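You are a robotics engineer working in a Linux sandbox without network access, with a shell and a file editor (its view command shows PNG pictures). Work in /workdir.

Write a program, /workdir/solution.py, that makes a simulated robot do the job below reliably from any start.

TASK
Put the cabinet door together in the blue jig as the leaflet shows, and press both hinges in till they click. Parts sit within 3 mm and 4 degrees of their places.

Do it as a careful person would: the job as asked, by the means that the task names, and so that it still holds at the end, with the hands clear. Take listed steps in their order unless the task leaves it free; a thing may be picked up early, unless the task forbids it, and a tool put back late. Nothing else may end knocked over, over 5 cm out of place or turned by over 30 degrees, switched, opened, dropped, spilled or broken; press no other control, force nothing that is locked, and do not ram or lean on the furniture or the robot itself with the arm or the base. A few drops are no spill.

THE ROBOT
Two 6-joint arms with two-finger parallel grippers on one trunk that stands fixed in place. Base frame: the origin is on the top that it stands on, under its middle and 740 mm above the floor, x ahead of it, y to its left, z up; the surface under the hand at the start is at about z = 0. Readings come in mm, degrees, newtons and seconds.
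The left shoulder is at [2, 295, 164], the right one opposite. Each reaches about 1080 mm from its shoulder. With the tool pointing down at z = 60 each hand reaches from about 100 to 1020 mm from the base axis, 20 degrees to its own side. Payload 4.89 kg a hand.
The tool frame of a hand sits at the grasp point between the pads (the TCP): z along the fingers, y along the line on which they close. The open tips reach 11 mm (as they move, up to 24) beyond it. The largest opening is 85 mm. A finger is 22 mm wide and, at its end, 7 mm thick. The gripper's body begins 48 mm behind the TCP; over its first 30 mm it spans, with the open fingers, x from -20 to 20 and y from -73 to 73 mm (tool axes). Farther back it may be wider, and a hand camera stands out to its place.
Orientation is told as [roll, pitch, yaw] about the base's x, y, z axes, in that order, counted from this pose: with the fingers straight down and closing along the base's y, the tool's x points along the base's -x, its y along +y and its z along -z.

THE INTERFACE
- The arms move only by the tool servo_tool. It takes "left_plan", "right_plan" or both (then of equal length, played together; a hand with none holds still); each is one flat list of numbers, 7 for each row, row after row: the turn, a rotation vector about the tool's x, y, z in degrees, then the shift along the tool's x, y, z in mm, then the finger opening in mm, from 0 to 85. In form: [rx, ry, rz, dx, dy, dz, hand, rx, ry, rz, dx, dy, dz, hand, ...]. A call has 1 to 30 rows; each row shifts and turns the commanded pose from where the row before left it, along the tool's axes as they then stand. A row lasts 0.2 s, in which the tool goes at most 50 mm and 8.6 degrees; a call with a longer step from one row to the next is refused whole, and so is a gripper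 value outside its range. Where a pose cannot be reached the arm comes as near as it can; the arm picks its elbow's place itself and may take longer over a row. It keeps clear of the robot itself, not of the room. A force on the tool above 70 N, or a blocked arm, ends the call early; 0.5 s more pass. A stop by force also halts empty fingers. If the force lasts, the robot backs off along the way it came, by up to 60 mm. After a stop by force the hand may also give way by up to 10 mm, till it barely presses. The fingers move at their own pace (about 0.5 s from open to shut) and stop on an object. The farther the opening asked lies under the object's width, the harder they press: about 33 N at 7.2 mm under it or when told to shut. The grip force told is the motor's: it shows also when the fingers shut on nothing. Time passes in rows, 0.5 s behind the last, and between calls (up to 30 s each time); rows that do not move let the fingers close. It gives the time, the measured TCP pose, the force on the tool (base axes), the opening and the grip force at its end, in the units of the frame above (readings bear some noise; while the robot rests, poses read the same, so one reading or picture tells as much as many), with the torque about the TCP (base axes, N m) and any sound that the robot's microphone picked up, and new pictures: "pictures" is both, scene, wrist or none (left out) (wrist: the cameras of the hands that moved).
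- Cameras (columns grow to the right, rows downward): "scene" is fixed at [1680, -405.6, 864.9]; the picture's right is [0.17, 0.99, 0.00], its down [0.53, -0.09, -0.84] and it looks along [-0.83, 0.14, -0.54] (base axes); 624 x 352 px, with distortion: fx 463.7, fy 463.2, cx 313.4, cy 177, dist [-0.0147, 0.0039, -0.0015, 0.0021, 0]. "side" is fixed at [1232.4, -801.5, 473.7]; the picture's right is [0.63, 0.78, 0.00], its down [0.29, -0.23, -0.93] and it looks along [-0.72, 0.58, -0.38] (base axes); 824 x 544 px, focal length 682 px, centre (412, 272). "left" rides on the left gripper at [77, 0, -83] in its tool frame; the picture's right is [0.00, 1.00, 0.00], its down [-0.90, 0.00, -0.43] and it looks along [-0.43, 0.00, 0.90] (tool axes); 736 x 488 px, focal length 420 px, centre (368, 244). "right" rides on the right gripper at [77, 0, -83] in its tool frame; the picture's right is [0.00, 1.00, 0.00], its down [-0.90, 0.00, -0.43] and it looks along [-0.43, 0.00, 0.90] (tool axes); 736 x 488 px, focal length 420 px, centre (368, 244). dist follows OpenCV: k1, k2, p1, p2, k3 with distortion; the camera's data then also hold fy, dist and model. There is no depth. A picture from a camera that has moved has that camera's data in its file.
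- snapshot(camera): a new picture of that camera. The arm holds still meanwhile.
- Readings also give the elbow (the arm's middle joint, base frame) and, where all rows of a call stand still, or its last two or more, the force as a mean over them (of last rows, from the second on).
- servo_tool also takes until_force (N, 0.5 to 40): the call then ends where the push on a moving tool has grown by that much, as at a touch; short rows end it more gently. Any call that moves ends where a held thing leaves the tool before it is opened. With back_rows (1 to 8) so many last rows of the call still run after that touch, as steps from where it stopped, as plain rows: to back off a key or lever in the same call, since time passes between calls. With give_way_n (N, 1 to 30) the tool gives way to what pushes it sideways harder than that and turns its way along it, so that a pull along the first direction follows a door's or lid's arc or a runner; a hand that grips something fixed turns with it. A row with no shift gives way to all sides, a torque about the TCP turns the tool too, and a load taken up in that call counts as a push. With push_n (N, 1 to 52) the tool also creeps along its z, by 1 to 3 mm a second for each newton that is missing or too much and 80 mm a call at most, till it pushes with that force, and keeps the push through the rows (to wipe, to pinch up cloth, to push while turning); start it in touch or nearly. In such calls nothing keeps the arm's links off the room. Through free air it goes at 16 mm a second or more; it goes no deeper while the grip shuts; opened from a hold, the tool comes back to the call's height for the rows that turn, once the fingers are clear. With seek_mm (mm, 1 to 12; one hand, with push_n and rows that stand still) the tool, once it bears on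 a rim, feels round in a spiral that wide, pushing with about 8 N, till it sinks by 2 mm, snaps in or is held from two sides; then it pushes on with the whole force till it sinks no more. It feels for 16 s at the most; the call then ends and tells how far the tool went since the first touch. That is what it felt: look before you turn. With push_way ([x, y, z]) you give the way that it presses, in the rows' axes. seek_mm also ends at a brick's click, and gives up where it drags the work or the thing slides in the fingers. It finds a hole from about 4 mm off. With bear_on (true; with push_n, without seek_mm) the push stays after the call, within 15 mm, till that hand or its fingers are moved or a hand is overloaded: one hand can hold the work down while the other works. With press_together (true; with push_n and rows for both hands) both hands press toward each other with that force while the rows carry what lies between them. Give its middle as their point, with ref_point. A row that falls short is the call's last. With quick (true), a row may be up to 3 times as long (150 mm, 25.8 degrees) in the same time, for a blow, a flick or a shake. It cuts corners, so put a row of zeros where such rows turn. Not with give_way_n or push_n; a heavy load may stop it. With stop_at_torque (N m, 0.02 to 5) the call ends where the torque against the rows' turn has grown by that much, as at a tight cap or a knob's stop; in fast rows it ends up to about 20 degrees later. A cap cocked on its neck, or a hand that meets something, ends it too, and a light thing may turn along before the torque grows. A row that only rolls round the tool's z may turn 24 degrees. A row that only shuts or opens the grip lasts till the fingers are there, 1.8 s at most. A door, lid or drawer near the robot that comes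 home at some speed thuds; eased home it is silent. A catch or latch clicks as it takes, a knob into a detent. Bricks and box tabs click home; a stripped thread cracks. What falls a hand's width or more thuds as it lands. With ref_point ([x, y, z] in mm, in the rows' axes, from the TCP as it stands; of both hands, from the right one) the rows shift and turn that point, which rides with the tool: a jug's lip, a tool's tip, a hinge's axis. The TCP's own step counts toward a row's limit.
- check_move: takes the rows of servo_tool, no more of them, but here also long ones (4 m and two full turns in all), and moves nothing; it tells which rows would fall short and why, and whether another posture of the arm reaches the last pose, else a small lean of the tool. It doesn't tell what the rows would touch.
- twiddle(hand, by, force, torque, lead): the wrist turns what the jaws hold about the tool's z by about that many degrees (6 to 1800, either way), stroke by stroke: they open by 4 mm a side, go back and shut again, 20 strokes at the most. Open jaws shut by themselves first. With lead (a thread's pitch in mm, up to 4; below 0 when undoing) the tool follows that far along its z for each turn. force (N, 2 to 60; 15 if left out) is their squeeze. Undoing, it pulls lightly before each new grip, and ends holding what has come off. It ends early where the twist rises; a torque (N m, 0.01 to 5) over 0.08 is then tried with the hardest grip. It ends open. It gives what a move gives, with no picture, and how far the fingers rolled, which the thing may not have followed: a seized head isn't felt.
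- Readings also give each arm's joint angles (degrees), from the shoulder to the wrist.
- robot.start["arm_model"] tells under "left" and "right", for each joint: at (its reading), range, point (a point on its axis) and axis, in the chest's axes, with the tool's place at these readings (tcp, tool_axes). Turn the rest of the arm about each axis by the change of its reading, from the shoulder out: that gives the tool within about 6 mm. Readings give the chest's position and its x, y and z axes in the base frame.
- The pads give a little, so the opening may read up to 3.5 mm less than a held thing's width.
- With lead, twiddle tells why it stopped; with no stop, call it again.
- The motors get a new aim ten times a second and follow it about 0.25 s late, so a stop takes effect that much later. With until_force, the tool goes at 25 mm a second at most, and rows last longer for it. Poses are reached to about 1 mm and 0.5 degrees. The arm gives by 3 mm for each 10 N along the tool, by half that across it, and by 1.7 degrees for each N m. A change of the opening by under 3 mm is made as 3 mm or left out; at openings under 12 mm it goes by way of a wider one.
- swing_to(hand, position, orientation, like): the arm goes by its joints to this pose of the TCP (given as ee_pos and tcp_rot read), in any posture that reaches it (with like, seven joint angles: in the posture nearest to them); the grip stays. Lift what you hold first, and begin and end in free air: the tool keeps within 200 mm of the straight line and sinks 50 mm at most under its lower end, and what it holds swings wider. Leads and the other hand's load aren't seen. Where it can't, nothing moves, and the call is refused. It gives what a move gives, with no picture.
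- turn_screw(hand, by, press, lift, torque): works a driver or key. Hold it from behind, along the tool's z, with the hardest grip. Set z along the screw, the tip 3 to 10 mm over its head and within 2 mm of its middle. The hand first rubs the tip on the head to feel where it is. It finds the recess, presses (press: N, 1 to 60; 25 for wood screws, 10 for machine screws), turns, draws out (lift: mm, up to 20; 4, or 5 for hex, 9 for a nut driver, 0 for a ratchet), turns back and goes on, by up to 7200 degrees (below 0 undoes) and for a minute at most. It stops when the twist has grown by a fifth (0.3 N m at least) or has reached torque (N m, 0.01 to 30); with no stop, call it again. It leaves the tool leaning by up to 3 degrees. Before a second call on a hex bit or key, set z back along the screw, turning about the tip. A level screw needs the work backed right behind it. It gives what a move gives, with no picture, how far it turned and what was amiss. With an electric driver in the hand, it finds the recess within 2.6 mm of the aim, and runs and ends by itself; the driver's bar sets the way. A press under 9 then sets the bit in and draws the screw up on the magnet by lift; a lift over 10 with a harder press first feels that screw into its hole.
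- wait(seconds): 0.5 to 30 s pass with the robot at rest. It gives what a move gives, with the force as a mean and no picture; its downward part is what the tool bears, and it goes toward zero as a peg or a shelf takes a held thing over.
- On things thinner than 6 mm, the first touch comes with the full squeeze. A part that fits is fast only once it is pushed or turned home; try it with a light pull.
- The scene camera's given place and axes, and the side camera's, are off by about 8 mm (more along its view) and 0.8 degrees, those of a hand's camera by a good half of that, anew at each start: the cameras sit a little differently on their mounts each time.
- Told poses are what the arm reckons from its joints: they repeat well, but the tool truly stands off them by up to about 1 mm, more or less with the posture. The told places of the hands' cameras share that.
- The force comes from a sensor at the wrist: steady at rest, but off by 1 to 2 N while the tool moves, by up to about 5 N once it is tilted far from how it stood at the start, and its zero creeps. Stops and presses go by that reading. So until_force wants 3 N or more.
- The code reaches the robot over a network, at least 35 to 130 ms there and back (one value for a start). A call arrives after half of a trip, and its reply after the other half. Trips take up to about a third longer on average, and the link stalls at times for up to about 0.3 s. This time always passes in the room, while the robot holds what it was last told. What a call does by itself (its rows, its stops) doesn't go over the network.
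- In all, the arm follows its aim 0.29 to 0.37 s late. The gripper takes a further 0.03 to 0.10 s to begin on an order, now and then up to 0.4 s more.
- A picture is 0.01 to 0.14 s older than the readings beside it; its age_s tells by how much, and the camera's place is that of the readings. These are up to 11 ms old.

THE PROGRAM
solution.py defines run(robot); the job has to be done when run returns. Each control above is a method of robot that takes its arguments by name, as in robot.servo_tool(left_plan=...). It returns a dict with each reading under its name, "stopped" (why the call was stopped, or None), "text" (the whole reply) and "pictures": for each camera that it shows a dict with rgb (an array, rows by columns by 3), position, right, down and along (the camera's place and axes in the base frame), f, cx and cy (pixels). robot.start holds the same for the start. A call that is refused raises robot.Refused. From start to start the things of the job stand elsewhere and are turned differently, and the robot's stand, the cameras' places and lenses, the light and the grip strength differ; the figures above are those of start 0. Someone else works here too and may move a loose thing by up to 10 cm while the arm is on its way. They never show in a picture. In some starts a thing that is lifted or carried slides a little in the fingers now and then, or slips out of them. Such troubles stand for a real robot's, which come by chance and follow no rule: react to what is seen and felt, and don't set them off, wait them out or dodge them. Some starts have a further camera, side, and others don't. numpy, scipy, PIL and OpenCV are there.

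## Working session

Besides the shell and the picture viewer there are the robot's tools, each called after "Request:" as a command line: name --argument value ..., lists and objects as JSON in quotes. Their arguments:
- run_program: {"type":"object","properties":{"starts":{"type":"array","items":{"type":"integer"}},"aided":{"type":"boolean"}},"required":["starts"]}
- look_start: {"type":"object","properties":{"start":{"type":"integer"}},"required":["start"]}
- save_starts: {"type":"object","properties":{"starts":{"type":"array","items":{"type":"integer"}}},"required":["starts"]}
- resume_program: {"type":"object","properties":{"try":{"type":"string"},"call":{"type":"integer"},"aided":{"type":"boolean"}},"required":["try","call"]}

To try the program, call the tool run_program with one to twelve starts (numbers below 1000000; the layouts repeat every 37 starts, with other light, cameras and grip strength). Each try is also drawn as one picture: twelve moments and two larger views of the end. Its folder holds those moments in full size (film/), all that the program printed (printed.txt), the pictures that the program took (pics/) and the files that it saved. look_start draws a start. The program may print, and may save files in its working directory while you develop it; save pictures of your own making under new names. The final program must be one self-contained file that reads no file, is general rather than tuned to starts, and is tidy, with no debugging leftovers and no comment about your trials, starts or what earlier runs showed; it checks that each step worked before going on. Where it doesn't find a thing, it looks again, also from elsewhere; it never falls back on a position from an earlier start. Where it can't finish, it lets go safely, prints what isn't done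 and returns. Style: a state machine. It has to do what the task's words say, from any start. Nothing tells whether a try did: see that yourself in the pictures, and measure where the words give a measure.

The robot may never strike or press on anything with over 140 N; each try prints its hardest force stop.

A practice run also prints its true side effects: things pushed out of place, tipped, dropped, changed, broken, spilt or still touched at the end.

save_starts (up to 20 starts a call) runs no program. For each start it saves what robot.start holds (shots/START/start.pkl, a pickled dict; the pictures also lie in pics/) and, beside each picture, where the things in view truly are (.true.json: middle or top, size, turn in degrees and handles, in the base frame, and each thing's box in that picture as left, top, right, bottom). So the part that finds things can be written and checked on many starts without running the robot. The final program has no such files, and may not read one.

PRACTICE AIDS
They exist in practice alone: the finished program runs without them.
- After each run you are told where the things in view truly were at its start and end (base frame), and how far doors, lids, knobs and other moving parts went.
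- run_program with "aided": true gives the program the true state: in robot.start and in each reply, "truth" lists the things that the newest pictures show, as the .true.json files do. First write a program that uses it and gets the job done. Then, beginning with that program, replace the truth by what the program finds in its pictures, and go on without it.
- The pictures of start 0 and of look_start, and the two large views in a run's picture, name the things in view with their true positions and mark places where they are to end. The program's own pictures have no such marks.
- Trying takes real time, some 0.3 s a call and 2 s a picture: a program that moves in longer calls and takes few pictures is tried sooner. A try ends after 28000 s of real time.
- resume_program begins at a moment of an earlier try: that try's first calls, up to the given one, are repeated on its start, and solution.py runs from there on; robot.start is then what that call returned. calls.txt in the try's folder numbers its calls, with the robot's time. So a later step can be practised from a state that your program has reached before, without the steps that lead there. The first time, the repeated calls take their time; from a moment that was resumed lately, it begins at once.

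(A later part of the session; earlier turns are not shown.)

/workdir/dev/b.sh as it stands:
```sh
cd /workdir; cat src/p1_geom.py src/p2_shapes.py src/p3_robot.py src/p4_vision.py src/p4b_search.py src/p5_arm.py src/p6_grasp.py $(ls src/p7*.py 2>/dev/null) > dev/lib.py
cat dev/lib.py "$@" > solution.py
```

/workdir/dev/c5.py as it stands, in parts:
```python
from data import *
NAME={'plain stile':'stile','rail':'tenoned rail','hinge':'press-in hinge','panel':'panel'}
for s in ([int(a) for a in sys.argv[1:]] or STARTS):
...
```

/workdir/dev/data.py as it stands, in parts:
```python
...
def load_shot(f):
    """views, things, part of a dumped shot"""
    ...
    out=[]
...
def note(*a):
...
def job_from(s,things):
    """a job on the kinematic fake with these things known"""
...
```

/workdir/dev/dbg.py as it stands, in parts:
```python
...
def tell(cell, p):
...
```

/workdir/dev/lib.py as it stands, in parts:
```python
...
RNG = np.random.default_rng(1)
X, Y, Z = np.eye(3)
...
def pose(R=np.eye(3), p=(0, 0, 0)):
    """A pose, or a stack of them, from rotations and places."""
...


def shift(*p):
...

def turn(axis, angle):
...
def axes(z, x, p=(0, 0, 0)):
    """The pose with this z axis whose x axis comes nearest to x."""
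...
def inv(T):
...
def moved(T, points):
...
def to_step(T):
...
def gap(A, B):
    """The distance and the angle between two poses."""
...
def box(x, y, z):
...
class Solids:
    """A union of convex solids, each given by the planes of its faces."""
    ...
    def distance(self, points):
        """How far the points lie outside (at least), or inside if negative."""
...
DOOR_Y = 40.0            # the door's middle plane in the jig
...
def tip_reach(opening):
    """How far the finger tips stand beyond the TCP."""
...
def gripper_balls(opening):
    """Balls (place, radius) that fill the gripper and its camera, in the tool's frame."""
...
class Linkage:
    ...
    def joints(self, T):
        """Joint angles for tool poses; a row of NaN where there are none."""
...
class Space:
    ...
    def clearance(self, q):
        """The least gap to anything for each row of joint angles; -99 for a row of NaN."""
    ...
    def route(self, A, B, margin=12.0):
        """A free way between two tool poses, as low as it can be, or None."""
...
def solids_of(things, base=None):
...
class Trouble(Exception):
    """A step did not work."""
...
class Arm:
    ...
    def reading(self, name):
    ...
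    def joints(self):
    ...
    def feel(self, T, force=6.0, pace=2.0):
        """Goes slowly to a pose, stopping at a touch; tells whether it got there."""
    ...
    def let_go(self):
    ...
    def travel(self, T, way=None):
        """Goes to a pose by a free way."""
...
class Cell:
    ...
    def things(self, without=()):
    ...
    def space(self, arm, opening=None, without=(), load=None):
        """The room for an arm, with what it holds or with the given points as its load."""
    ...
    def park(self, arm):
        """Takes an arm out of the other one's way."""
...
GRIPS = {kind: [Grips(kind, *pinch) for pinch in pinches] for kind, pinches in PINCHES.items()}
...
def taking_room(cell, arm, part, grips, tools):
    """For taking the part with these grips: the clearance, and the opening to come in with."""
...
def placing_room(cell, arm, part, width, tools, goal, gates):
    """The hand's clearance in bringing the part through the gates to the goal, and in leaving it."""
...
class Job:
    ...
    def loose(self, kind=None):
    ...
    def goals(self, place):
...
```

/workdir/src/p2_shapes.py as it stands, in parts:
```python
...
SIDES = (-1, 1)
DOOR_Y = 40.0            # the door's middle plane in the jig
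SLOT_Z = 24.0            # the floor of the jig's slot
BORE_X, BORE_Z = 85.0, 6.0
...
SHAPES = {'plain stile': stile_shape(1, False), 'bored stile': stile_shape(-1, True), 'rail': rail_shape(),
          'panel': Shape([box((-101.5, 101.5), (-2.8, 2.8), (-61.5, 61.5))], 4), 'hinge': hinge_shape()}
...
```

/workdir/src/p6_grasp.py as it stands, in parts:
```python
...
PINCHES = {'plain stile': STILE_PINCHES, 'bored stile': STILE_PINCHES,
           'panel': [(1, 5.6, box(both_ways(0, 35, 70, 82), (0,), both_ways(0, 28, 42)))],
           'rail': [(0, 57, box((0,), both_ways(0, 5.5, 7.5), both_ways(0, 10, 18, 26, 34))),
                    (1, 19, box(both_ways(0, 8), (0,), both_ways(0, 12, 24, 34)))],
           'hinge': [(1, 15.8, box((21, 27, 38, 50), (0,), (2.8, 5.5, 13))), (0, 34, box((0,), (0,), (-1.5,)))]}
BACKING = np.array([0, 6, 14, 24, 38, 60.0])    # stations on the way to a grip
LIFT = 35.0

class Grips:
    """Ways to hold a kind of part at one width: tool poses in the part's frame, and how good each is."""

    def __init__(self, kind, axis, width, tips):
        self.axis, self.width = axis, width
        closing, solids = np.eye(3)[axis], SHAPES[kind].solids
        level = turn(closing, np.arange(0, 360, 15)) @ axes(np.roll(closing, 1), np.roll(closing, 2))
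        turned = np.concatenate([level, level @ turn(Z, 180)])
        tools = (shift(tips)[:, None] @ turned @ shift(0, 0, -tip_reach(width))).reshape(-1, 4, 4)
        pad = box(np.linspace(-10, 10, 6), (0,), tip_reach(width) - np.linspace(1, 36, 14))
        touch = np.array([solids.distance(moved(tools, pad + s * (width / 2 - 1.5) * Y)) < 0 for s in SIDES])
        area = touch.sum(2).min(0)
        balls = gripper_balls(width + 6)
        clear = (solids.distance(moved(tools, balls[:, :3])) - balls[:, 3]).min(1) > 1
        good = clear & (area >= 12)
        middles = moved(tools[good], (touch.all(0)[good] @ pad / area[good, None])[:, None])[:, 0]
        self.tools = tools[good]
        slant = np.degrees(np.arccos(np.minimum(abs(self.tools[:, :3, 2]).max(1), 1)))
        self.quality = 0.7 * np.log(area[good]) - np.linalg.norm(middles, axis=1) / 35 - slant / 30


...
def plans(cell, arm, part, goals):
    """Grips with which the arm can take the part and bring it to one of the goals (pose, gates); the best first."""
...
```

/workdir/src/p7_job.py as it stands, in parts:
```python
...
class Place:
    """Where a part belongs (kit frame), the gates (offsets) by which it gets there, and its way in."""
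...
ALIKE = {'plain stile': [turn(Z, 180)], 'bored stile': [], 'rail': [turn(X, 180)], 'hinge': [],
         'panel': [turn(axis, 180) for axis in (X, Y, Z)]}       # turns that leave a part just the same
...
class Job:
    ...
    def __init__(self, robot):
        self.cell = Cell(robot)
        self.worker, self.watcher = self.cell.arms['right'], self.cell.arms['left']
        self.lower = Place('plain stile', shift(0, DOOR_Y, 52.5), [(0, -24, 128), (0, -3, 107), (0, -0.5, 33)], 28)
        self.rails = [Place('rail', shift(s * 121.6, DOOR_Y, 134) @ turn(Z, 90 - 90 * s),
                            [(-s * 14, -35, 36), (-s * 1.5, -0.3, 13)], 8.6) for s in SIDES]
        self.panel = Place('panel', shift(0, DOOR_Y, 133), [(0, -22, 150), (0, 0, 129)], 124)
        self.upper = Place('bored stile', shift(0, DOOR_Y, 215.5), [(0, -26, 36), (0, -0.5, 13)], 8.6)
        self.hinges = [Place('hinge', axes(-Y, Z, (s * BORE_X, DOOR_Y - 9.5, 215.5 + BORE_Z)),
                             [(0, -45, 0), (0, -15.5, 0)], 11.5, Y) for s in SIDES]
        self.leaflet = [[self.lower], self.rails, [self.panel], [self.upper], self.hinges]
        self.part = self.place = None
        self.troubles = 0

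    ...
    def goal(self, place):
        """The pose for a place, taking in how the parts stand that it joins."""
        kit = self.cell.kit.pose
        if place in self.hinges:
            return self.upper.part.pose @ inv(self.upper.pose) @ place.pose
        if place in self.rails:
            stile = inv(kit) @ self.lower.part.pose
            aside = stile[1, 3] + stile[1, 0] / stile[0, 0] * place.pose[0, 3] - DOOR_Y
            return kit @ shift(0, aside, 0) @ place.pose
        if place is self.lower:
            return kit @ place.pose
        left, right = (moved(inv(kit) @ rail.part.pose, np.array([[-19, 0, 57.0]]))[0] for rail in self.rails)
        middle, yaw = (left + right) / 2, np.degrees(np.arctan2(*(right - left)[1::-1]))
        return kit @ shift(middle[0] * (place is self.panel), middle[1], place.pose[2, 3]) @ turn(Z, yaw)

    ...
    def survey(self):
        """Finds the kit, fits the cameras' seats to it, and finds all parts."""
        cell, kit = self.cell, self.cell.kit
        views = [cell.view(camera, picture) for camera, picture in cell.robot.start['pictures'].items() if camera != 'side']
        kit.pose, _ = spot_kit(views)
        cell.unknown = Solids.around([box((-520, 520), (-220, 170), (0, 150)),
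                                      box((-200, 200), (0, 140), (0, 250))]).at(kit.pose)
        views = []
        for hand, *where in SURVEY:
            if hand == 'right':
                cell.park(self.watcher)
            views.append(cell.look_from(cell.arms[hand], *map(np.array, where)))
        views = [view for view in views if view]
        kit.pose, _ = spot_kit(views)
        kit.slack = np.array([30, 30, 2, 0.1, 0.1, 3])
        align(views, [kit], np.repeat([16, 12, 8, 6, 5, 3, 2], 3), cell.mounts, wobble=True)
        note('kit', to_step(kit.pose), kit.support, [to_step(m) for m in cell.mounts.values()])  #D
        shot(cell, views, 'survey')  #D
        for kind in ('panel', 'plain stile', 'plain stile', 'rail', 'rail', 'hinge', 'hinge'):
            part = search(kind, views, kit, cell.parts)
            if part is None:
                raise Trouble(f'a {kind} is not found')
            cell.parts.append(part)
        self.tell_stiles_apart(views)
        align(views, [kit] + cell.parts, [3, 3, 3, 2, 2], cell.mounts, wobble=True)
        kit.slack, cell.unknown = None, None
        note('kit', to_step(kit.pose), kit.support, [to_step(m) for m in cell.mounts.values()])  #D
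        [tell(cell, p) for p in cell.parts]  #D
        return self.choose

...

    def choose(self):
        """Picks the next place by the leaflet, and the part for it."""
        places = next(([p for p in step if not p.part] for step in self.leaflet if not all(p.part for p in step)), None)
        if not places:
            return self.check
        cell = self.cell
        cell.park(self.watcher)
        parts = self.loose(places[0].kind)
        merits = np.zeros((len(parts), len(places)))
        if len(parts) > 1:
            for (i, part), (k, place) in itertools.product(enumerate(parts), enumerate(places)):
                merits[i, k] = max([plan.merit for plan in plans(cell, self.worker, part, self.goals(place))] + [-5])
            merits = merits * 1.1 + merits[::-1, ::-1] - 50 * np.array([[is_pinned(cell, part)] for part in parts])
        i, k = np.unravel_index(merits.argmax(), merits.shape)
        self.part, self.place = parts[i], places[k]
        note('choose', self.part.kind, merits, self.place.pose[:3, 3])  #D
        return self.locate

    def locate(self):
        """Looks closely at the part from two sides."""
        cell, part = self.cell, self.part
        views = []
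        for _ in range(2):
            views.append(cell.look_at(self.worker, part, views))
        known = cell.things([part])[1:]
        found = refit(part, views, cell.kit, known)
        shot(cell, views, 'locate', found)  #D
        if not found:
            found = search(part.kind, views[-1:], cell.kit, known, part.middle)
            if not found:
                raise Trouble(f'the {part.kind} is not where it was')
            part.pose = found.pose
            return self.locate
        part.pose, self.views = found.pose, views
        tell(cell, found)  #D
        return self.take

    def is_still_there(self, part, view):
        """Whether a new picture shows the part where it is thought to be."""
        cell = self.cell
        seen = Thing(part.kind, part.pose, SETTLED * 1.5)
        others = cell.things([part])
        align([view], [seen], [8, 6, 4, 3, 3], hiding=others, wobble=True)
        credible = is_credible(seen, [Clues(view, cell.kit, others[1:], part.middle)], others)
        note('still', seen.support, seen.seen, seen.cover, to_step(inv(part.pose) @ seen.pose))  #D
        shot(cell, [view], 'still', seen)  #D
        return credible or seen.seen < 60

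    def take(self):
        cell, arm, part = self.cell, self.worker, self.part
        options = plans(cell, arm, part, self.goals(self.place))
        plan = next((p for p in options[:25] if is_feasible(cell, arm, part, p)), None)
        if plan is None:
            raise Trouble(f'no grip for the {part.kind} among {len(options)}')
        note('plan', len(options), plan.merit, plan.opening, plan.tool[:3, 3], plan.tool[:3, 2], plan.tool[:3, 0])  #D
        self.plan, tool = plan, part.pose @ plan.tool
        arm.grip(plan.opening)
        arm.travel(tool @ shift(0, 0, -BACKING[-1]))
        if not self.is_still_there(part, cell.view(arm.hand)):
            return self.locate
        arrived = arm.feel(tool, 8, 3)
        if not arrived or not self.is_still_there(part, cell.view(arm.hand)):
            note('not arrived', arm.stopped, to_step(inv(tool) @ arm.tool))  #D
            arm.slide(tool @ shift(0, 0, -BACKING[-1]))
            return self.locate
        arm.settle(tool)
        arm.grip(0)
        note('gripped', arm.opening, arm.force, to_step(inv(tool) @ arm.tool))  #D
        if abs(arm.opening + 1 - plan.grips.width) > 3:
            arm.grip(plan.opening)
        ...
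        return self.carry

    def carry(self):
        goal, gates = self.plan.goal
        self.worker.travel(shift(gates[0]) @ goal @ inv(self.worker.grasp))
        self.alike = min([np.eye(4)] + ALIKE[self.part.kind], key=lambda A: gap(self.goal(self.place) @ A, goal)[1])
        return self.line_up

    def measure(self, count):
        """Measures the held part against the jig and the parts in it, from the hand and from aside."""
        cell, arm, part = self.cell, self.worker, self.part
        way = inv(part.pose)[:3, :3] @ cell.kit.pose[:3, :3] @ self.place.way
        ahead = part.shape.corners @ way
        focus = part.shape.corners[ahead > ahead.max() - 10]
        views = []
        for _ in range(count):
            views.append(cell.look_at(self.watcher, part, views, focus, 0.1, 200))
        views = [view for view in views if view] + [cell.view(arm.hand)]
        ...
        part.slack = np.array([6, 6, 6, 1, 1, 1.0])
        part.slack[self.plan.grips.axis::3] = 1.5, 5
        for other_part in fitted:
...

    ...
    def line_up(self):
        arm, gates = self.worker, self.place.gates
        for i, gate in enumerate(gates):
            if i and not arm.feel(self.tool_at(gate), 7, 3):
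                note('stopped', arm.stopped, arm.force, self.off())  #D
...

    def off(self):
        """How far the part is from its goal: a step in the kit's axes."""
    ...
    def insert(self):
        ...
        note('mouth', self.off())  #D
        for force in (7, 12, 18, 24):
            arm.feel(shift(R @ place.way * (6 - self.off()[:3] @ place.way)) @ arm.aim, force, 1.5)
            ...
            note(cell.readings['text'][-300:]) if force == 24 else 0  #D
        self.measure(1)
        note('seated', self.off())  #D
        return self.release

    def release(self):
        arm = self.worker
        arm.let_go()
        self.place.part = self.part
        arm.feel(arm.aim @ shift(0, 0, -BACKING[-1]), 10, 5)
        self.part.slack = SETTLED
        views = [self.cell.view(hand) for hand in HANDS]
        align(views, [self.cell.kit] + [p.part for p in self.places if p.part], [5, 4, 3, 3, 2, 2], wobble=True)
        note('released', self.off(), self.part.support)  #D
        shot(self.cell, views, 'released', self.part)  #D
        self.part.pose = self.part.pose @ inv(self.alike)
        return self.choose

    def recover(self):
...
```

```bash
cd /workdir/dev; cat > p2.py <<'E'
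from data import *
import collections
V,T,P=load_shot('/workdir/runs/010_start1/d10_locate.pkl');j=job_from(1,T);c=j.cell;Ki=inv(c.kit.pose);arm=j.worker
part=j.loose('rail')[1];g=GRIPS['rail'][0]
tk,op=taking_room(c,arm,part,g,g.tools)
q=arm.linkage.joints(part.pose@g.tools)
cnt=collections.defaultdict(lambda:[0,0,0,0,0,0,0])
pl=[placing_room(c,arm,part,g.width,g.tools,goal,gates) for p in j.rails for goal,gates in j.goals(p)]
for i,t in enumerate(g.tools):
    k=(tuple(t[:3,2].round(2).tolist()),tuple(t[:3,0].round(1).tolist()))
    cnt[k][0]+=1;cnt[k][1]+=~np.isnan(q[i]).any();cnt[k][2]+=tk[i]>0
    for n in range(4):cnt[k][3+n]+=pl[n][i]>=.5
for k,v in cnt.items():
    if v[2]:print(k,np.array(v))
E
python p2.py
```

```text
((0.0, -0.87, 0.5), (0.0, -0.5, -0.9)) [27 27  4  0  0  0  5]
((0.0, -0.97, 0.26), (0.0, -0.3, -1.0)) [27 27 15  0  0  0  8]
((0.0, -1.0, 0.0), (0.0, -0.0, -1.0)) [36 36 29  0  0  0 16]
((0.0, -0.87, 0.5), (0.0, 0.5, 0.9)) [27 27  4  0  0  0  0]
((0.0, -0.97, 0.26), (0.0, 0.3, 1.0)) [27 27 15  0  0  0  0]
((0.0, -1.0, 0.0), (0.0, 0.0, 1.0)) [36 36 29  0  0  0  0]
```

```bash
cd /workdir; python - <<'E'
s=open('src/p6_grasp.py').read()
a=s.index('class Grips:')
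head=s[:a]
body='''RESTING = {'plain stile': [Z, -Z, Y, -Y], 'bored stile': [Z, -Z, Y, -Y], 'rail': [Y, -Y], 'panel': [Y, -Y], 'hinge': [Z]}
NO_LOAD = np.zeros((0, 3))


class Grips:
    """Ways to hold a part at one width: tool poses in the part's frame, how good each is, the
    opening to come in with, and the goal (a pose and the gates before it) that they serve."""

    def __init__(self, axis, width, tools, merits, openings=None, goal=None):
        self.axis, self.width, self.tools, self.merits, self.goal = axis, width, tools, merits, goal
        self.openings = np.full(len(tools), width + 14.0) if openings is None else openings

    def only(self, chosen):
        return Grips(self.axis, self.width, self.tools[chosen], self.merits[chosen], self.openings[chosen], self.goal)


def pinches(kind, axis, width, tips):
    """The grips that close along this axis of the part with enough of the pads on it."""
    closing, solids = np.eye(3)[axis], SHAPES[kind].solids
    level = turn(closing, np.arange(0, 360, 15)) @ axes(np.roll(closing, 1), np.roll(closing, 2))
    turned = np.concatenate([level, level @ turn(Z, 180)])
    tools = (shift(tips)[:, None] @ turned @ shift(0, 0, -tip_reach(width))).reshape(-1, 4, 4)
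    pad = box(np.linspace(-10, 10, 6), (0,), tip_reach(width) - np.linspace(1, 36, 14))
    touch = np.array([solids.distance(moved(tools, pad + s * (width / 2 - 1.5) * Y)) < 0 for s in SIDES])
    area = touch.sum(2).min(0)
    balls = gripper_balls(width + 6)
    good = ((solids.distance(moved(tools, balls[:, :3])) - balls[:, 3]).min(1) > 1) & (area >= 12)
    middles = moved(tools[good], (touch.all(0)[good] @ pad / area[good, None])[:, None])[:, 0]
    slant = np.degrees(np.arccos(np.minimum(abs(tools[good, :3, 2]).max(1), 1)))
    return Grips(axis, width, tools[good], 0.7 * np.log(area[good]) - np.linalg.norm(middles, axis=1) / 35 - slant / 30)


GRIPS = {kind: [pinches(kind, *pinch) for pinch in ways] for kind, ways in PINCHES.items()}


def ranked(choice):
    """The grips one by one, the best first."""
    return sorted((grips.only(i) for grips in choice for i in range(len(grips.tools))), key=lambda grip: -grip.merits)


def best_merit(choice):
    return max([grips.merits.max() for grips in choice] + [-5])


def room(space, stations, least):
    """The least clearance over each row's stations (tool poses); rows under least aren't followed up."""
    gaps = np.full(len(stations[0]), np.inf)
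    for tools in stations:
        live = gaps >= least
        if live.any():
            gaps[live] = np.minimum(gaps[live], space.clearance(space.linkage.joints(tools[live])))
    return gaps


def backed(tools):
    return [tools @ shift(0, 0, -back) for back in BACKING]


def takeable(cell, arm, part, choice):
    """Those of the grips with which the arm can take the part where it lies."""
    found = []
    for grips in choice:
        tools = part.pose @ grips.tools
        shut = room(cell.space(arm, grips.width, [part], NO_LOAD), [tools, shift(0, 0, LIFT) @ tools], 0.9)
        gaps, openings = np.zeros((2, len(tools)))
        for play, least in ((24, 4), (16, 2.5), (10, 1.5)):
            left = (shut >= 0.9) & (openings == 0)
            coming = room(cell.space(arm, grips.width + play, load=NO_LOAD), backed(tools[left]), least)
            fits = np.flatnonzero(left)[coming >= least]
            gaps[fits] = np.minimum(coming[coming >= least], shut[fits] + 4)
            openings[fits] = grips.width + play
        merits = grips.merits + np.minimum(gaps, 6) / 6
        found.append(Grips(grips.axis, grips.width, grips.tools, merits, openings, grips.goal).only(openings > 0))
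    return [grips for grips in found if len(grips.tools)]


def placeable(cell, arm, part, choice, goals):
    """Those of the grips with which the arm can bring the part to one of the goals, and leave it there."""
    found = []
    for grips, (T, gates) in itertools.product(choice, goals):
        way = [shift(gate) @ T @ grips.tools for gate in [np.zeros(3), *gates]]
        gaps = room(cell.space(arm, grips.width, [part], NO_LOAD), way, 0.5)
        live = gaps >= 0.5
        leaving = room(cell.space(arm, grips.width + 14, [part], NO_LOAD), backed(way[0][live]), 0.5)
        gaps[live] = np.minimum(gaps[live] + 4, leaving)
        merits = grips.merits + np.minimum(gaps, 6) / 6
        found.append(Grips(grips.axis, grips.width, grips.tools, merits, grips.openings, (T, gates)).only(gaps >= 0.5))
    return [grips for grips in found if len(grips.tools)]


def resting_poses(cell, part, count=1500):
    """Poses in which the part would lie free on the board."""
    ups = np.array(RESTING[part.kind])[RNG.integers(0, len(RESTING[part.kind]), count)]
    yaws = RNG.integers(0, 2, count) * 180 + RNG.uniform(-1, 1, count) * (6 if 'stile' in part.kind else 90)
    poses = shift(RNG.uniform((-380, -140, 0), (380, 130, 0), (count, 3))) @ turn(Z, yaws) @ inv(axes(ups, X))
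    poses[:, 2, 3] = BOARD_Z - moved(poses, part.shape.corners)[..., 2].min(1)
    points = moved(poses, load_points(part))
    others = solids_of(cell.things([part]))
    apart = Solids(others.faces[1:]).distance(moved(cell.kit.pose, points)).min(1)
    return cell.kit.pose @ poses[(abs(points[..., :2]) < (400, 150)).all((1, 2)) & (apart > 14)]


def layable(cell, arm, part, choice, goals=()):
    """Those of the grips with which the arm can lay the part down, best where it can then be taken for a goal."""
    fitting = placeable(cell, arm, part, GRIPS[part.kind], goals)
    found, before = [], part.pose
    for T in resting_poses(cell, part):
        laying = placeable(cell, arm, part, choice, [(T, [LIFT * Z])])
        if laying:
            part.pose = T
            then = best_merit(takeable(cell, arm, part, fitting))
            part.pose = before
            for grips in laying:
                grips.merits += 2 * then - gap(before, T)[0] / 400
            found += laying
        if len(found) > 40:
            break
    return found


def load_points(part):
    return np.vstack([part.shape.corners[::max(1, len(part.shape.corners) // 30)], part.shape.skin[:60]])


def is_feasible(cell, arm, part, grip):
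    """Whether there are free ways to the grip, and with the part from there to the first gate."""
    T, gates = grip.goal
    tool = part.pose @ grip.tools
    if cell.space(arm, grip.openings).route(arm.tool, tool @ shift(0, 0, -BACKING[-1])) is None:
        return False
    carrying = cell.space(arm, grip.width, [part], moved(inv(grip.tools), load_points(part)))
    return carrying.route(shift(0, 0, LIFT) @ tool, shift(gates[0]) @ T @ grip.tools) is not None


def first_feasible(cell, arm, part, choice):
    return next((grip for grip in ranked(choice)[:20] if is_feasible(cell, arm, part, grip)), None)
'''
open('src/p6_grasp.py','w').write(head+body)
s=open('src/p2_shapes.py').read()
s=s.replace("SLOT_Z = 24.0 ","BOARD_Z = 12.0\nSLOT_Z = 24.0 ")
open('src/p2_shapes.py','w').write(s)

s=open('src/p7_job.py').read()
a=s.index('    def choose(self):');b=s.index('    def locate(self):')
s=s[:a]+'''    def lying_in(self, poses, shape, depth, but=None):
        """A loose part that a shape at one of these poses would enter by more than this depth."""
        points = moved(np.array(poses), shape.skin)
        return next((p for p in self.loose() if p is not but and p.solids.distance(points).min() < -depth), None)

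    def lying_on(self, part):
        return self.lying_in([shift(0, 0, h) @ part.pose for h in (8, 16, 28)], part.shape, 3, part)

    def direct_grips(self, part, place):
        taking = takeable(self.cell, self.worker, part, GRIPS[part.kind])
        return placeable(self.cell, self.worker, part, taking, self.goals(place))

    def choose(self):
        """Picks the next place by the leaflet and the part for it, or a part that has to make way first."""
        places = next(([p for p in step if not p.part] for step in self.leaflet if not all(p.part for p in step)), None)
        if not places:
            return self.check
        self.cell.park(self.watcher)
        parts = self.loose(places[0].kind)
        merits = np.zeros((len(parts), len(places)))
        if len(parts) > 1:
            for (i, part), (k, place) in itertools.product(enumerate(parts), enumerate(places)):
                merits[i, k] = best_merit(self.direct_grips(part, place))
            merits = merits * 1.1 + merits[::-1, ::-1] - [[50 * bool(self.lying_on(part))] for part in parts]
        i, k = np.unravel_index(merits.argmax(), merits.shape)
        self.part, self.place = parts[i], places[k]
        T, gates = self.goals(self.place)[0]
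        way = [shift(gate) @ T for gate in [*gates, gates[-1] / 2, np.zeros(3)]]
        hindrance = self.lying_on(self.part) or self.lying_in(way, self.part.shape, -2, self.part)
        if hindrance:
            self.part, self.place = self.lying_on(hindrance) or hindrance, None
        note('choose', self.part.kind, merits.ravel(), self.place and self.place.pose[:3, 3])  #D
        return self.locate

'''+s[b:]
s=s.replace("        tell(cell, found)  #D\n        return self.take\n",'''        tell(cell, found)  #D
        return self.plan

    def plan(self):
        """Finds a grip that brings the part to its place, or else to where it can be taken for that."""
        cell, arm, part = self.cell, self.worker, self.part
        taking = takeable(cell, arm, part, GRIPS[part.kind])
        goals = self.goals(self.place) if self.place else []
        self.grip = first_feasible(cell, arm, part, placeable(cell, arm, part, taking, goals))
        self.then = self.line_up
        if not self.grip:
            self.grip, self.then = first_feasible(cell, arm, part, layable(cell, arm, part, taking, goals)), self.lay_down
        if not self.grip:
            raise Trouble(f'no grip is found for the {part.kind}')
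        grip = self.grip  #D
        note('plan', self.then.__name__, grip.merits, grip.openings, grip.tools[:3, 3], grip.tools[:3, 2], grip.tools[:3, 0], to_step(inv(cell.kit.pose) @ grip.goal[0]))  #D
        return self.take
''')
a=s.index("        options = plans(cell");b=s.index("        arm.travel(tool @ shift(0, 0, -BACKING[-1]))")
s=s[:a]+"        tool = part.pose @ self.grip.tools\n        arm.grip(self.grip.openings)\n"+s[b:]
s=s.replace("plan.grips.width","self.grip.width").replace("arm.grip(plan.opening)","arm.grip(self.grip.openings)").replace("self.plan.grips.axis","self.grip.axis")
a=s.index("    def carry(self):");b=s.index("    def measure(self")
s=s[:a]+'''    def carry(self):
        T, gates = self.grip.goal
        self.worker.travel(shift(gates[0]) @ T @ inv(self.worker.grasp))
        return self.then

    def lay_down(self):
        arm = self.worker
        arm.feel(shift(0, 0, -LIFT - 8) @ arm.aim, 4, 3)
        note('laid', to_step(inv(self.grip.goal[0]) @ self.part.pose), arm.stopped)  #D
        arm.let_go()
        self.part.pose = self.grip.goal[0]
        arm.feel(arm.aim @ shift(0, 0, -BACKING[-1]), 10, 5)
        return self.choose

'''+s[b:]
s=s.replace("        arm, gates = self.worker, self.place.gates\n","""        arm, gates = self.worker, self.place.gates
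        self.alike = min([np.eye(4)] + ALIKE[self.part.kind], key=lambda A: gap(self.goal(self.place) @ A, self.part.pose)[1])
""")
a=s.index("        for force in (7, 12, 18, 24):");b=s.index("        self.measure(1)\n        note('seated'")
s=s[:a]+'''        twist = arm.reading('ft_torque')
        for force in (7, 10, 13):
            arm.feel(shift(R @ place.way * (5 - self.off()[:3] @ place.way)) @ arm.aim, force, 1.5)
            note('push', force, self.off(), (arm.force - rest) @ R, (arm.reading('ft_torque') - twist) @ R, (arm.stopped or '')[:40], cell.readings.get('sound'), arm.opening)  #D
            if self.off()[:3] @ place.way > -0.8:
                break
'''+s[b:]
s=s.replace("        note('seated', self.off())  #D\n","        note('seated', self.off())  #D\n        if self.off()[:3] @ place.way < -1.5:\n            return None\n")
open('src/p7_job.py','w').write(s)
E
sh dev/b.sh dev/dbg.py; cd dev; cat > p1.py <<'E'
from data import *
V,T,P=load_shot('/workdir/runs/010_start1/d17_locate.pkl');j=job_from(1,T);c=j.cell;Ki=inv(c.kit.pose)
j.choose();t0=time.time();print(j.plan(),time.time()-t0)
E
python p1.py
```

```text
choose rail [0.] [-121.6   40.   134. ]
plan lay_down -7.74 81.00 [  0.    18.82 -31.04] [ 0.   -0.97  0.26] [ 0.   -0.26 -0.97] [-241.78   66.24   21.5    28.58  111.11  111.11]
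<bound method Job.take of <lib.Job object at 0x7fe1f5cc0590>> 7.996936559677124
```

```bash
cd /workdir/dev; cat > p2.py <<'E'
from data import *
V,T,P=load_shot('/workdir/runs/010_start1/d17_locate.pkl');j=job_from(1,T);c=j.cell;Ki=inv(c.kit.pose);arm=j.worker
part=j.loose('rail')[0];pl=j.rails[0];goal,gates=j.goals(pl)[0]
g=GRIPS['rail'][0]
W=Ki@goal@g.tools
sel=np.flatnonzero((W[:,1,2]>.8)&(W[:,2,2]<.01)&(W[:,2,0]>0))
sp=c.space(arm,57,[part],NO_LOAD);sp2=c.space(arm,71,[part],NO_LOAD)
def why(sp,T):
    q=arm.linkage.joints(T)
    if np.isnan(q).any(): return 'IK'
    L=arm.linkage.balls(q)[0];H=np.c_[moved(T,sp.hand[:,:3]),sp.hand[:,3]]
    dl=sp.solids.distance(L[:,:3])-L[:,3]-6;dl[:4]=99;dh=sp.solids.distance(H[:,:3])-H[:,3]
    return 'L%d %.1f H%d %.1f'%(dl.argmin(),dl.min(),dh.argmin(),dh.min())
for i in sel:
    tip=moved(W[i],tip_reach(57)*Z[None])[0]-pl.pose[:3,3]
    if tip[2]<0: continue
    print(tip,W[i][:3,2],why(sp,goal@g.tools[i]),'|',why(sp2,goal@g.tools[i]),'|',why(sp2,goal@g.tools[i]@shift(0,0,-60)))
E
python p2.py
```

```text
[ 0.    6.96 10.  ] [0. 1. 0.] L31 23.4 H16 2.5 | L31 23.4 H11 6.3 | IK
[ 0.    6.96 10.  ] [ 0.    0.97 -0.26] L20 67.3 H16 0.5 | L20 67.3 H16 4.1 | L11 42.7 H11 33.4
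[ 0.    6.96 10.  ] [ 0.    0.87 -0.5 ] L10 87.8 H16 -1.7 | L10 87.8 H16 1.6 | L9 79.6 H6 43.1
[ 0.    6.96 18.  ] [0. 1. 0.] L18 26.3 H6 2.5 | L18 26.3 H6 6.3 | IK
[ 0.    6.96 18.  ] [ 0.    0.97 -0.26] L20 69.7 H16 0.5 | L20 69.7 H16 4.1 | L11 43.4 H6 34.2
[ 0.    6.96 18.  ] [ 0.    0.87 -0.5 ] L10 87.8 H16 -1.7 | L10 87.8 H16 1.6 | L9 79.9 H6 51.1
[ 0.    6.96 26.  ] [0. 1. 0.] L18 29.1 H6 2.5 | L18 29.1 H11 6.3 | IK
[ 0.    6.96 26.  ] [ 0.    0.97 -0.26] L20 73.3 H16 0.5 | L20 73.3 H16 4.1 | L11 43.9 H6 42.2
[ 0.    6.96 26.  ] [ 0.    0.87 -0.5 ] L10 87.8 H16 -1.7 | L10 87.8 H16 1.6 | L9 80.2 H16 53.5
[ 0.    6.96 34.  ] [0. 1. 0.] L18 34.5 H6 2.5 | L18 34.5 H16 6.3 | IK
[ 0.    6.96 34.  ] [ 0.    0.97 -0.26] L20 79.6 H16 0.5 | L20 79.6 H16 4.1 | L11 44.1 H6 50.2
[ 0.    6.96 34.  ] [ 0.    0.87 -0.5 ] L10 87.8 H16 -1.7 | L10 87.8 H16 1.6 | L9 80.4 H16 53.5
[ 0.    4.96 10.  ] [0. 1. 0.] L31 23.4 H11 4.5 | L31 23.4 H11 8.3 | IK
[ 0.    4.96 10.  ] [ 0.    0.97 -0.26] L20 68.8 H16 2.5 | L20 68.8 H16 6.1 | L11 39.0 H11 34.1
[ 0.    4.96 10.  ] [ 0.    0.87 -0.5 ] L10 87.8 H16 0.3 | L10 87.8 H16 3.6 | L9 79.3 H6 43.1
[ 0.    4.96 18.  ] [0. 1. 0.] L18 27.4 H6 4.5 | L18 27.4 H16 8.3 | IK
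[ 0.    4.96 18.  ] [ 0.    0.97 -0.26] L20 71.2 H16 2.5 | L20 71.2 H16 6.1 | L11 39.6 H6 36.0
[ 0.    4.96 18.  ] [ 0.    0.87 -0.5 ] L10 87.8 H16 0.3 | L10 87.8 H16 3.6 | L9 79.6 H6 51.1
[ 0.    4.96 26.  ] [0. 1. 0.] L18 29.3 H16 4.5 | L18 29.3 H16 8.3 | IK
[ 0.    4.96 26.  ] [ 0.    0.97 -0.26] L20 73.6 H16 2.5 | L20 73.6 H16 6.1 | L11 39.9 H6 42.2
[ 0.    4.96 26.  ] [ 0.    0.87 -0.5 ] L10 87.8 H16 0.3 | L10 87.8 H16 3.6 | L9 79.9 H16 55.5
[ 0.    4.96 34.  ] [0. 1. 0.] L18 33.3 H16 4.5 | L18 33.3 H6 8.3 | IK
[ 0.    4.96 34.  ] [ 0.    0.97 -0.26] L20 79.0 H16 2.5 | L20 79.0 H16 6.1 | L11 39.9 H6 50.2
[ 0.    4.96 34.  ] [ 0.    0.87 -0.5 ] L10 87.8 H16 0.3 | L10 87.8 H16 3.6 | L9 80.1 H16 55.5
[ 0.   -0.54 10.  ] [0. 1. 0.] L17 22.9 H5 6.1 | L17 22.9 H5 6.1 | IK
[ 0.   -0.54 10.  ] [ 0.    0.97 -0.26] L19 68.2 H16 8.0 | L19 68.2 H6 10.7 | L11 28.0 H11 39.6
[ 0.   -0.54 10.  ] [ 0.    0.87 -0.5 ] L9 86.0 H16 5.8 | L9 86.0 H16 9.1 | L9 80.2 H6 43.1
[ 0.   -0.54 18.  ] [0. 1. 0.] L17 27.9 H11 10.0 | L17 27.9 H5 13.4 | IK
[ 0.   -0.54 18.  ] [ 0.    0.97 -0.26] L19 74.0 H16 8.0 | L19 74.0 H16 11.6 | L11 28.1 H11 41.4
[ 0.   -0.54 18.  ] [ 0.    0.87 -0.5 ] L9 87.4 H16 5.8 | L9 87.4 H16 9.1 | L9 80.1 H6 51.1
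[ 0.   -0.54 26.  ] [0. 1. 0.] L18 32.2 H16 10.0 | L18 32.2 H16 13.8 | IK
[ 0.   -0.54 26.  ] [ 0.    0.97 -0.26] L20 77.8 H16 8.0 | L20 77.8 H16 11.6 | L11 27.9 H6 42.2
[ 0.   -0.54 26.  ] [ 0.    0.87 -0.5 ] L10 87.8 H16 5.8 | L10 87.8 H16 9.1 | L9 80.0 H6 59.1
[ 0.   -0.54 34.  ] [0. 1. 0.] L18 34.1 H16 10.0 | L18 34.1 H6 13.8 | IK
[ 0.   -0.54 34.  ] [ 0.    0.97 -0.26] L13 77.6 H16 8.0 | L13 77.6 H16 11.6 | L11 27.3 H6 50.2
[ 0.   -0.54 34.  ] [ 0.    0.87 -0.5 ] L10 87.8 H16 5.8 | L10 87.8 H16 9.1 | L9 79.9 H16 61.0
[ 0.   -6.04 10.  ] [0. 1. 0.] L17 18.6 H5 5.4 | L17 18.6 H5 5.4 | IK
[ 0.   -6.04 18.  ] [0. 1. 0.] L17 23.6 H5 13.4 | L17 23.6 H5 13.4 | IK
[ 0.   -6.04 26.  ] [0. 1. 0.] L17 28.5 H16 15.5 | L17 28.5 H16 19.3 | IK
[ 0.   -6.04 34.  ] [0. 1. 0.] L17 33.3 H6 15.5 | L17 33.3 H16 19.3 | IK
```

```bash
cd /workdir/dev; cat > p2.py <<'E'
from data import *
V,T,P=load_shot('/workdir/runs/010_start1/d17_locate.pkl');j=job_from(1,T);c=j.cell;Ki=inv(c.kit.pose);arm=j.worker
part=j.loose('rail')[0];pl=j.rails[0]
fit=placeable(c,arm,part,GRIPS['rail'],j.goals(pl));print([len(f.tools) for f in fit])
tk=takeable(c,arm,part,GRIPS['rail'])
R=resting_poses(c,part);print(len(R));before=part.pose
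for T in R[:25]:
    part.pose=before
    l=placeable(c,arm,part,tk,[(T,[LIFT*Z])])
    part.pose=T
    print((Ki@T)[:3,3],(Ki@T)[:3,2],(Ki@T)[2,1],best_merit(l),best_merit(takeable(c,arm,part,fit)),best_merit(takeable(c,arm,part,GRIPS['rail'])))
E
python p2.py
```

```text
[60, 60, 60, 60]
67
[-226.4   54.3   21.5] [ 0.06 -1.    0.  ] 1.0 -5 1.2976405416607488 0.2976405416607489
[-294.84   73.78   21.5 ] [ 0.77 -0.64  0.  ] 0.9999999999999999 -5 -5 1.344200402784101
[-256.51   32.92   21.5 ] [ 0.79 -0.61  0.  ] -1.0 -5 -5 2.604939226071972
[-279.42   73.15   21.5 ] [ 0.71  0.7  -0.  ] -1.0 -5 2.855210235399225 2.3479358801210597
[-351.74   72.9    21.5 ] [ 0.17 -0.99  0.  ] -1.0 -5 -5 2.3479358801210597
[-291.47   59.06   21.5 ] [ 0.53  0.85 -0.  ] 0.9999999999999999 2.3658683704088896 -5 2.4316090811014193
[-262.27   82.29   21.5 ] [ 0.9  -0.43  0.  ] 1.0 -5 -5 -5
[-285.8    45.16   21.5 ] [ 0.99  0.13 -0.  ] -1.0 -5 2.855210235399225 2.604944312334993
[-22.68 -54.73  21.5 ] [ 0.95  0.32 -0.  ] 1.0000000000000002 -5 -5 2.376271532816702
[-326.45   22.29   21.5 ] [-0.27 -0.96  0.  ] -0.9999999999999999 -5 -5 2.700296011439961
[-241.78   66.24   21.5 ] [ 0.48  0.88 -0.  ] 1.0 2.3658683704088896 -5 2.3479358801210597
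[-303.62   16.65   21.5 ] [-0.88 -0.47  0.  ] 1.0 -5 2.855210235399225 2.604944312334993
[-269.79   87.28   21.5 ] [ 0.82  0.57 -0.  ] 0.9999999999999999 2.3658683704088896 -5 2.3479358801210597
[-305.74   44.84   21.5 ] [-0.98  0.19 -0.  ] 1.0000000000000002 -5 -5 2.969998218482609
[-101.13  -59.3    21.5 ] [-0.98 -0.19  0.  ] 0.9999999999999998 -5 -5 1.517051965284101
[-297.52   56.     21.5 ] [ 0.15  0.99 -0.  ] -1.0 -5 2.855210235399225 2.448379848861794
[-265.89   41.32   21.5 ] [-0.11  0.99 -0.  ] 1.0 2.3658683704088896 -5 2.604944312334993
[-83.01 -55.08  21.5 ] [-0.96  0.29  0.  ] 1.0 -5 2.4019103809216817 2.2552845943401394
[ 25.4  -57.53  21.5 ] [-0.96 -0.29  0.  ] -1.0 -5 -5 2.012291188362906
[-298.45   51.68   21.5 ] [ 0.44  0.9  -0.  ] -0.9999999999999999 -5 2.855210235399225 2.5083666058405933
[-99.39 -41.09  21.5 ] [-1.    0.09  0.  ] -1.0 -5 2.4680394295870465 2.334149125974316
[-308.76   84.1    21.5 ] [-0.33  0.94 -0.  ] 1.0 1.888917478462766 -5 1.5444688185951136
[-307.57   77.49   21.5 ] [ 0.34 -0.94  0.  ] -0.9999999999999999 -5 -5 1.7989542643880427
[-266.62   23.52   21.5 ] [ 0.47  0.88 -0.  ] -1.0 -5 2.855210235399225 2.604944312334993
[-331.03  103.24   21.5 ] [ 0.97 -0.25  0.  ] -1.0 -5 -5 -5
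```

```bash
cd /workdir; python lay.py 0 27 | grep -e '^---' | cut -c1-110; python lay.py 0 27 | grep -e 'tenoned\|^---' | cut -c1-62 | sed 's/tenoned rail//; s/\[.*//' | paste - - - | sed 's/  */ /g'
```

```text
--- 0 ['scene', 'right', 'left', 'side'] board [499.0, -223.0, 17.0] 135.0 [820.0, 320.0, 34.0] jig [449.0, -2
--- 1 ['scene', 'right', 'left', 'side'] board [534.0, -187.0, 17.0] 135.0 [820.0, 320.0, 34.0] jig [484.0, -2
--- 2 ['scene', 'right', 'left', 'side'] board [463.0, -187.0, 17.0] 135.0 [820.0, 320.0, 34.0] jig [414.0, -2
--- 3 ['scene', 'right', 'left', 'side'] board [463.0, -187.0, 17.0] 135.0 [820.0, 320.0, 34.0] jig [414.0, -2
--- 4 ['scene', 'right', 'left', 'side'] board [534.0, -187.0, 17.0] 135.0 [820.0, 320.0, 34.0] jig [484.0, -2
--- 5 ['scene', 'right', 'left', 'side'] board [534.0, -187.0, 17.0] 135.0 [820.0, 320.0, 34.0] jig [484.0, -2
--- 6 ['scene', 'right', 'left', 'side'] board [534.0, -258.0, 17.0] 135.0 [820.0, 320.0, 34.0] jig [484.0, -3
--- 7 ['scene', 'right', 'left', 'side'] board [569.0, -223.0, 17.0] 135.0 [820.0, 320.0, 34.0] jig [520.0, -2
--- 8 ['scene', 'right', 'left', 'side'] board [499.0, -152.0, 17.0] 135.0 [820.0, 320.0, 34.0] jig [449.0, -2
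--- 9 ['scene', 'right', 'left', 'side'] board [534.0, -187.0, 17.0] 135.0 [820.0, 320.0, 34.0] jig [484.0, -2
--- 10 ['scene', 'right', 'left', 'side'] board [463.0, -187.0, 17.0] 135.0 [820.0, 320.0, 34.0] jig [414.0, -
--- 11 ['scene', 'right', 'left', 'side'] board [605.0, -258.0, 17.0] 135.0 [820.0, 320.0, 34.0] jig [555.0, -
--- 12 ['scene', 'right', 'left', 'side'] board [534.0, -187.0, 17.0] 135.0 [820.0, 320.0, 34.0] jig [484.0, -
--- 13 ['scene', 'right', 'left', 'side'] board [463.0, -187.0, 17.0] 135.0 [820.0, 320.0, 34.0] jig [414.0, -
--- 14 ['scene', 'right', 'left', 'side'] board [463.0, -187.0, 17.0] 135.0 [820.0, 320.0, 34.0] jig [414.0, -
--- 15 ['scene', 'right', 'left', 'side'] board [534.0, -187.0, 17.0] 135.0 [820.0, 320.0, 34.0] jig [484.0, -
--- 16 ['scene', 'right', 'left', 'side'] board [499.0, -223.0, 17.0] 135.0 [820.0, 320.0, 34.0] jig [449.0, -
--- 17 ['scene', 'right', 'left', 'side'] board [534.0, -187.0, 17.0] 135.0 [820.0, 320.0, 34.0] jig [484.0, -
--- 18 ['scene', 'right', 'left', 'side'] board [534.0, -187.0, 17.0] 135.0 [820.0, 320.0, 34.0] jig [484.0, -
--- 19 ['scene', 'right', 'left', 'side'] board [499.0, -152.0, 17.0] 135.0 [820.0, 320.0, 34.0] jig [449.0, -
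--- 20 ['scene', 'right', 'left', 'side'] board [534.0, -187.0, 17.0] 135.0 [820.0, 320.0, 34.0] jig [484.0, -
--- 21 ['scene', 'right', 'left', 'side'] board [534.0, -187.0, 17.0] 135.0 [820.0, 320.0, 34.0] jig [484.0, -
--- 22 ['scene', 'right', 'left', 'side'] board [534.0, -187.0, 17.0] 135.0 [820.0, 320.0, 34.0] jig [484.0, -
--- 23 ['scene', 'right', 'left', 'side'] board [534, -187, 17] 135 ?? jig [484.0, -237.0, 119.0] 135.0 L [460
--- 24 ['scene', 'right', 'left', 'side'] board [463.0, -187.0, 17.0] 135.0 [820.0, 320.0, 34.0] jig [414.0, -
--- 25 ['scene', 'right', 'left', 'side'] board [534.0, -187.0, 17.0] 135.0 [820.0, 320.0, 34.0] jig [484.0, -
--- 26 ['scene', 'right', 'left', 'side'] board [569.0, -223.0, 17.0] 135.0 [820.0, 320.0, 34.0] jig [520.0, -
--- 0 	 -228 59 z 28 yaw 37 tilt 90 	 -335 -7 z 22 yaw -50 tilt 90 
--- 1 	 -338 -11 z 22 yaw -112 tilt 90 	 -223 30 z 22 yaw 4 tilt 90 
--- 2 	 -274 -105 z 36 yaw -140 tilt 90 	 -351 -155 z 22 yaw -106 tilt 90 
--- 3 	 -349 -9 z 22 yaw -55 tilt 90 	 -203 -28 z 24 yaw -82 tilt 93 
--- 4 	 -308 55 z 28 yaw 129 tilt 90 	 -231 -1 z 22 yaw -157 tilt 90 
--- 5 	 -330 -23 z 22 yaw 81 tilt 90 	 -199 -168 z 19 yaw -99 tilt 88 
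--- 6 	 -407 -69 z 22 yaw -31 tilt 90 	 -239 3 z 22 yaw 104 tilt 90 
--- 7 	 -299 23 z 22 yaw 145 tilt 90 	 -392 -127 z 22 yaw -164 tilt 90 
--- 8 	 -233 -158 z 22 yaw -99 tilt 90 	 -437 -79 z 18 yaw -86 tilt 98 
--- 9 	 -421 -100 z 20 yaw 34 tilt 84 	 -276 8 z 22 yaw 122 tilt 90 
--- 10 	 -233 -145 z 22 yaw 89 tilt 90 	 -404 -132 z 22 yaw 45 tilt 90 
--- 11 	 -396 -140 z 22 yaw -142 tilt 90 	 -216 3 z 22 yaw -166 tilt 90 
--- 12 	 -346 -89 z 36 yaw -164 tilt 90 	 -277 10 z 22 yaw -178 tilt 90 
--- 13 	 -108 -1 z 50 yaw -180 tilt 55 	 -408 -60 z 25 yaw -68 tilt 102 
--- 14 	 -320 -9 z 22 yaw 74 tilt 90 	 -469 -105 z 16 yaw -67 tilt 92 
--- 15 	 -279 14 z 22 yaw -173 tilt 90 	 -398 -73 z 22 yaw -11 tilt 90 
--- 16 	 -153 -4 z 73 yaw -2 tilt 12 	 -257 -85 z 36 yaw -171 tilt 90 
--- 17 	 -232 16 z 22 yaw 32 tilt 90 	 -182 -176 z 18 yaw 61 tilt 97 
--- 18 	 -416 -141 z 21 yaw -59 tilt 99 	 -298 30 z 22 yaw -3 tilt 90 
--- 19 	 -286 15 z 22 yaw 40 tilt 90 	 -387 -36 z 22 yaw -79 tilt 90 
--- 20 	 -456 -86 z 16 yaw -94 tilt 97 	 -223 -10 z 22 yaw -122 tilt 90 
--- 21 	 -305 -30 z 22 yaw 91 tilt 90 	 -398 -90 z 22 yaw 6 tilt 90 
--- 22 	 -275 19 z 22 yaw 93 tilt 90 	 -446 -125 z 17 yaw 86 tilt 98 
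--- 23 	 -214 -86 z 38 yaw -169 tilt 86 	 -223 9 z 24 yaw 156 tilt 87 
--- 24 	 -344 -106 z 36 yaw 52 tilt 90 	 -432 -158 z 18 yaw -47 tilt 96 
--- 25 	 -305 -8 z 22 yaw 65 tilt 90 	 -375 27 z 31 yaw 153 tilt 90 
--- 26 	 -327 12 z 22 yaw 54 tilt 90 	 -220 37 z 28 yaw 160 tilt 83 
```

```bash
cd /workdir; python - <<'E'
s=open('src/p7_job.py').read()
s=s.replace("""                            [(-s * 14, -35, 36), (-s * 1.5, -0.3, 13)], 8.6) for s in SIDES]
""","""                            [(-s * 30, -10, 40), (-s * 1.5, -0.3, 13)], 8.6) for s in SIDES]
        # A rail can stand midway in the stile's groove, to be taken again from above.
        self.stands = [Place('rail', shift(0, DOOR_Y, 134) @ turn(Z, yaw), [(0, -10, 40), (0, 0, 13)], 8.6)
                       for yaw in (0, 180)]
""")
s=s.replace("        if place in self.rails:\n","        if place.kind == 'rail':\n")
a=s.index("        goals = self.goals(self.place) if self.place else []");b=s.index("        grip = self.grip  #D")
s=s[:a]+'''        stands = self.stands if self.target in self.rails and gap(part.pose, self.goal(self.stands[0]))[0] > 10 else []
        for self.place in [self.target, *stands] if self.target else []:
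            self.grip = first_feasible(cell, arm, part, placeable(cell, arm, part, taking, self.goals(self.place)))
            if self.grip:
                self.then = self.line_up
                break
        else:
            goals = self.goals(self.target) if self.target else []
            self.grip, self.then = first_feasible(cell, arm, part, layable(cell, arm, part, taking, goals)), self.lay_down
        if not self.grip:
            raise Trouble(f'no grip is found for the {part.kind}')
'''+s[b:]
a=s.index("        self.part, self.place = parts[i], places[k]");b=s.index("    def locate(self):")
s=s[:a]+s[a:b].replace("self.place","self.target")+s[b:]
s=s.replace("        self.part = self.place = None\n","        self.part = self.target = self.place = None\n")
s=s.replace("        self.place.part = self.part\n        arm.feel","        if self.place is self.target:\n            self.place.part = self.part\n        arm.feel")
s=s.replace("[p.part for p in self.places if p.part], [5, 4, 3, 3, 2, 2]","[p.part for p in self.places if p.part and p is not self.place] + [self.part], [5, 4, 3, 3, 2, 2]")
s=s.replace("""        self.part.pose = self.part.pose @ inv(self.alike)
        return self.choose""","""        self.part.pose = self.part.pose @ inv(self.alike)
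        self.cell.park(self.watcher)
        return self.choose if self.place is self.target else self.locate""")
s=s.replace("        self.cell.park(self.watcher)\n        parts = self.loose","        parts = self.loose").replace("        [tell(cell, p) for p in cell.parts]  #D\n","        [tell(cell, p) for p in cell.parts]  #D\n")
open('src/p7_job.py','w').write(s)
E
sh dev/b.sh dev/dbg.py; cd dev; python p1.py
```

```text
choose rail [0.] [-121.6   40.   134. ]
plan line_up 2.48 81.00 [  0.    13.32 -31.04] [ 0.   -0.97  0.26] [ 0.   -0.26 -0.97] [ -0.   39.6 134.  180.   -0.   -0. ]
<bound method Job.take of <lib.Job object at 0x7f61ee9bc6e0>> 4.604890584945679
```

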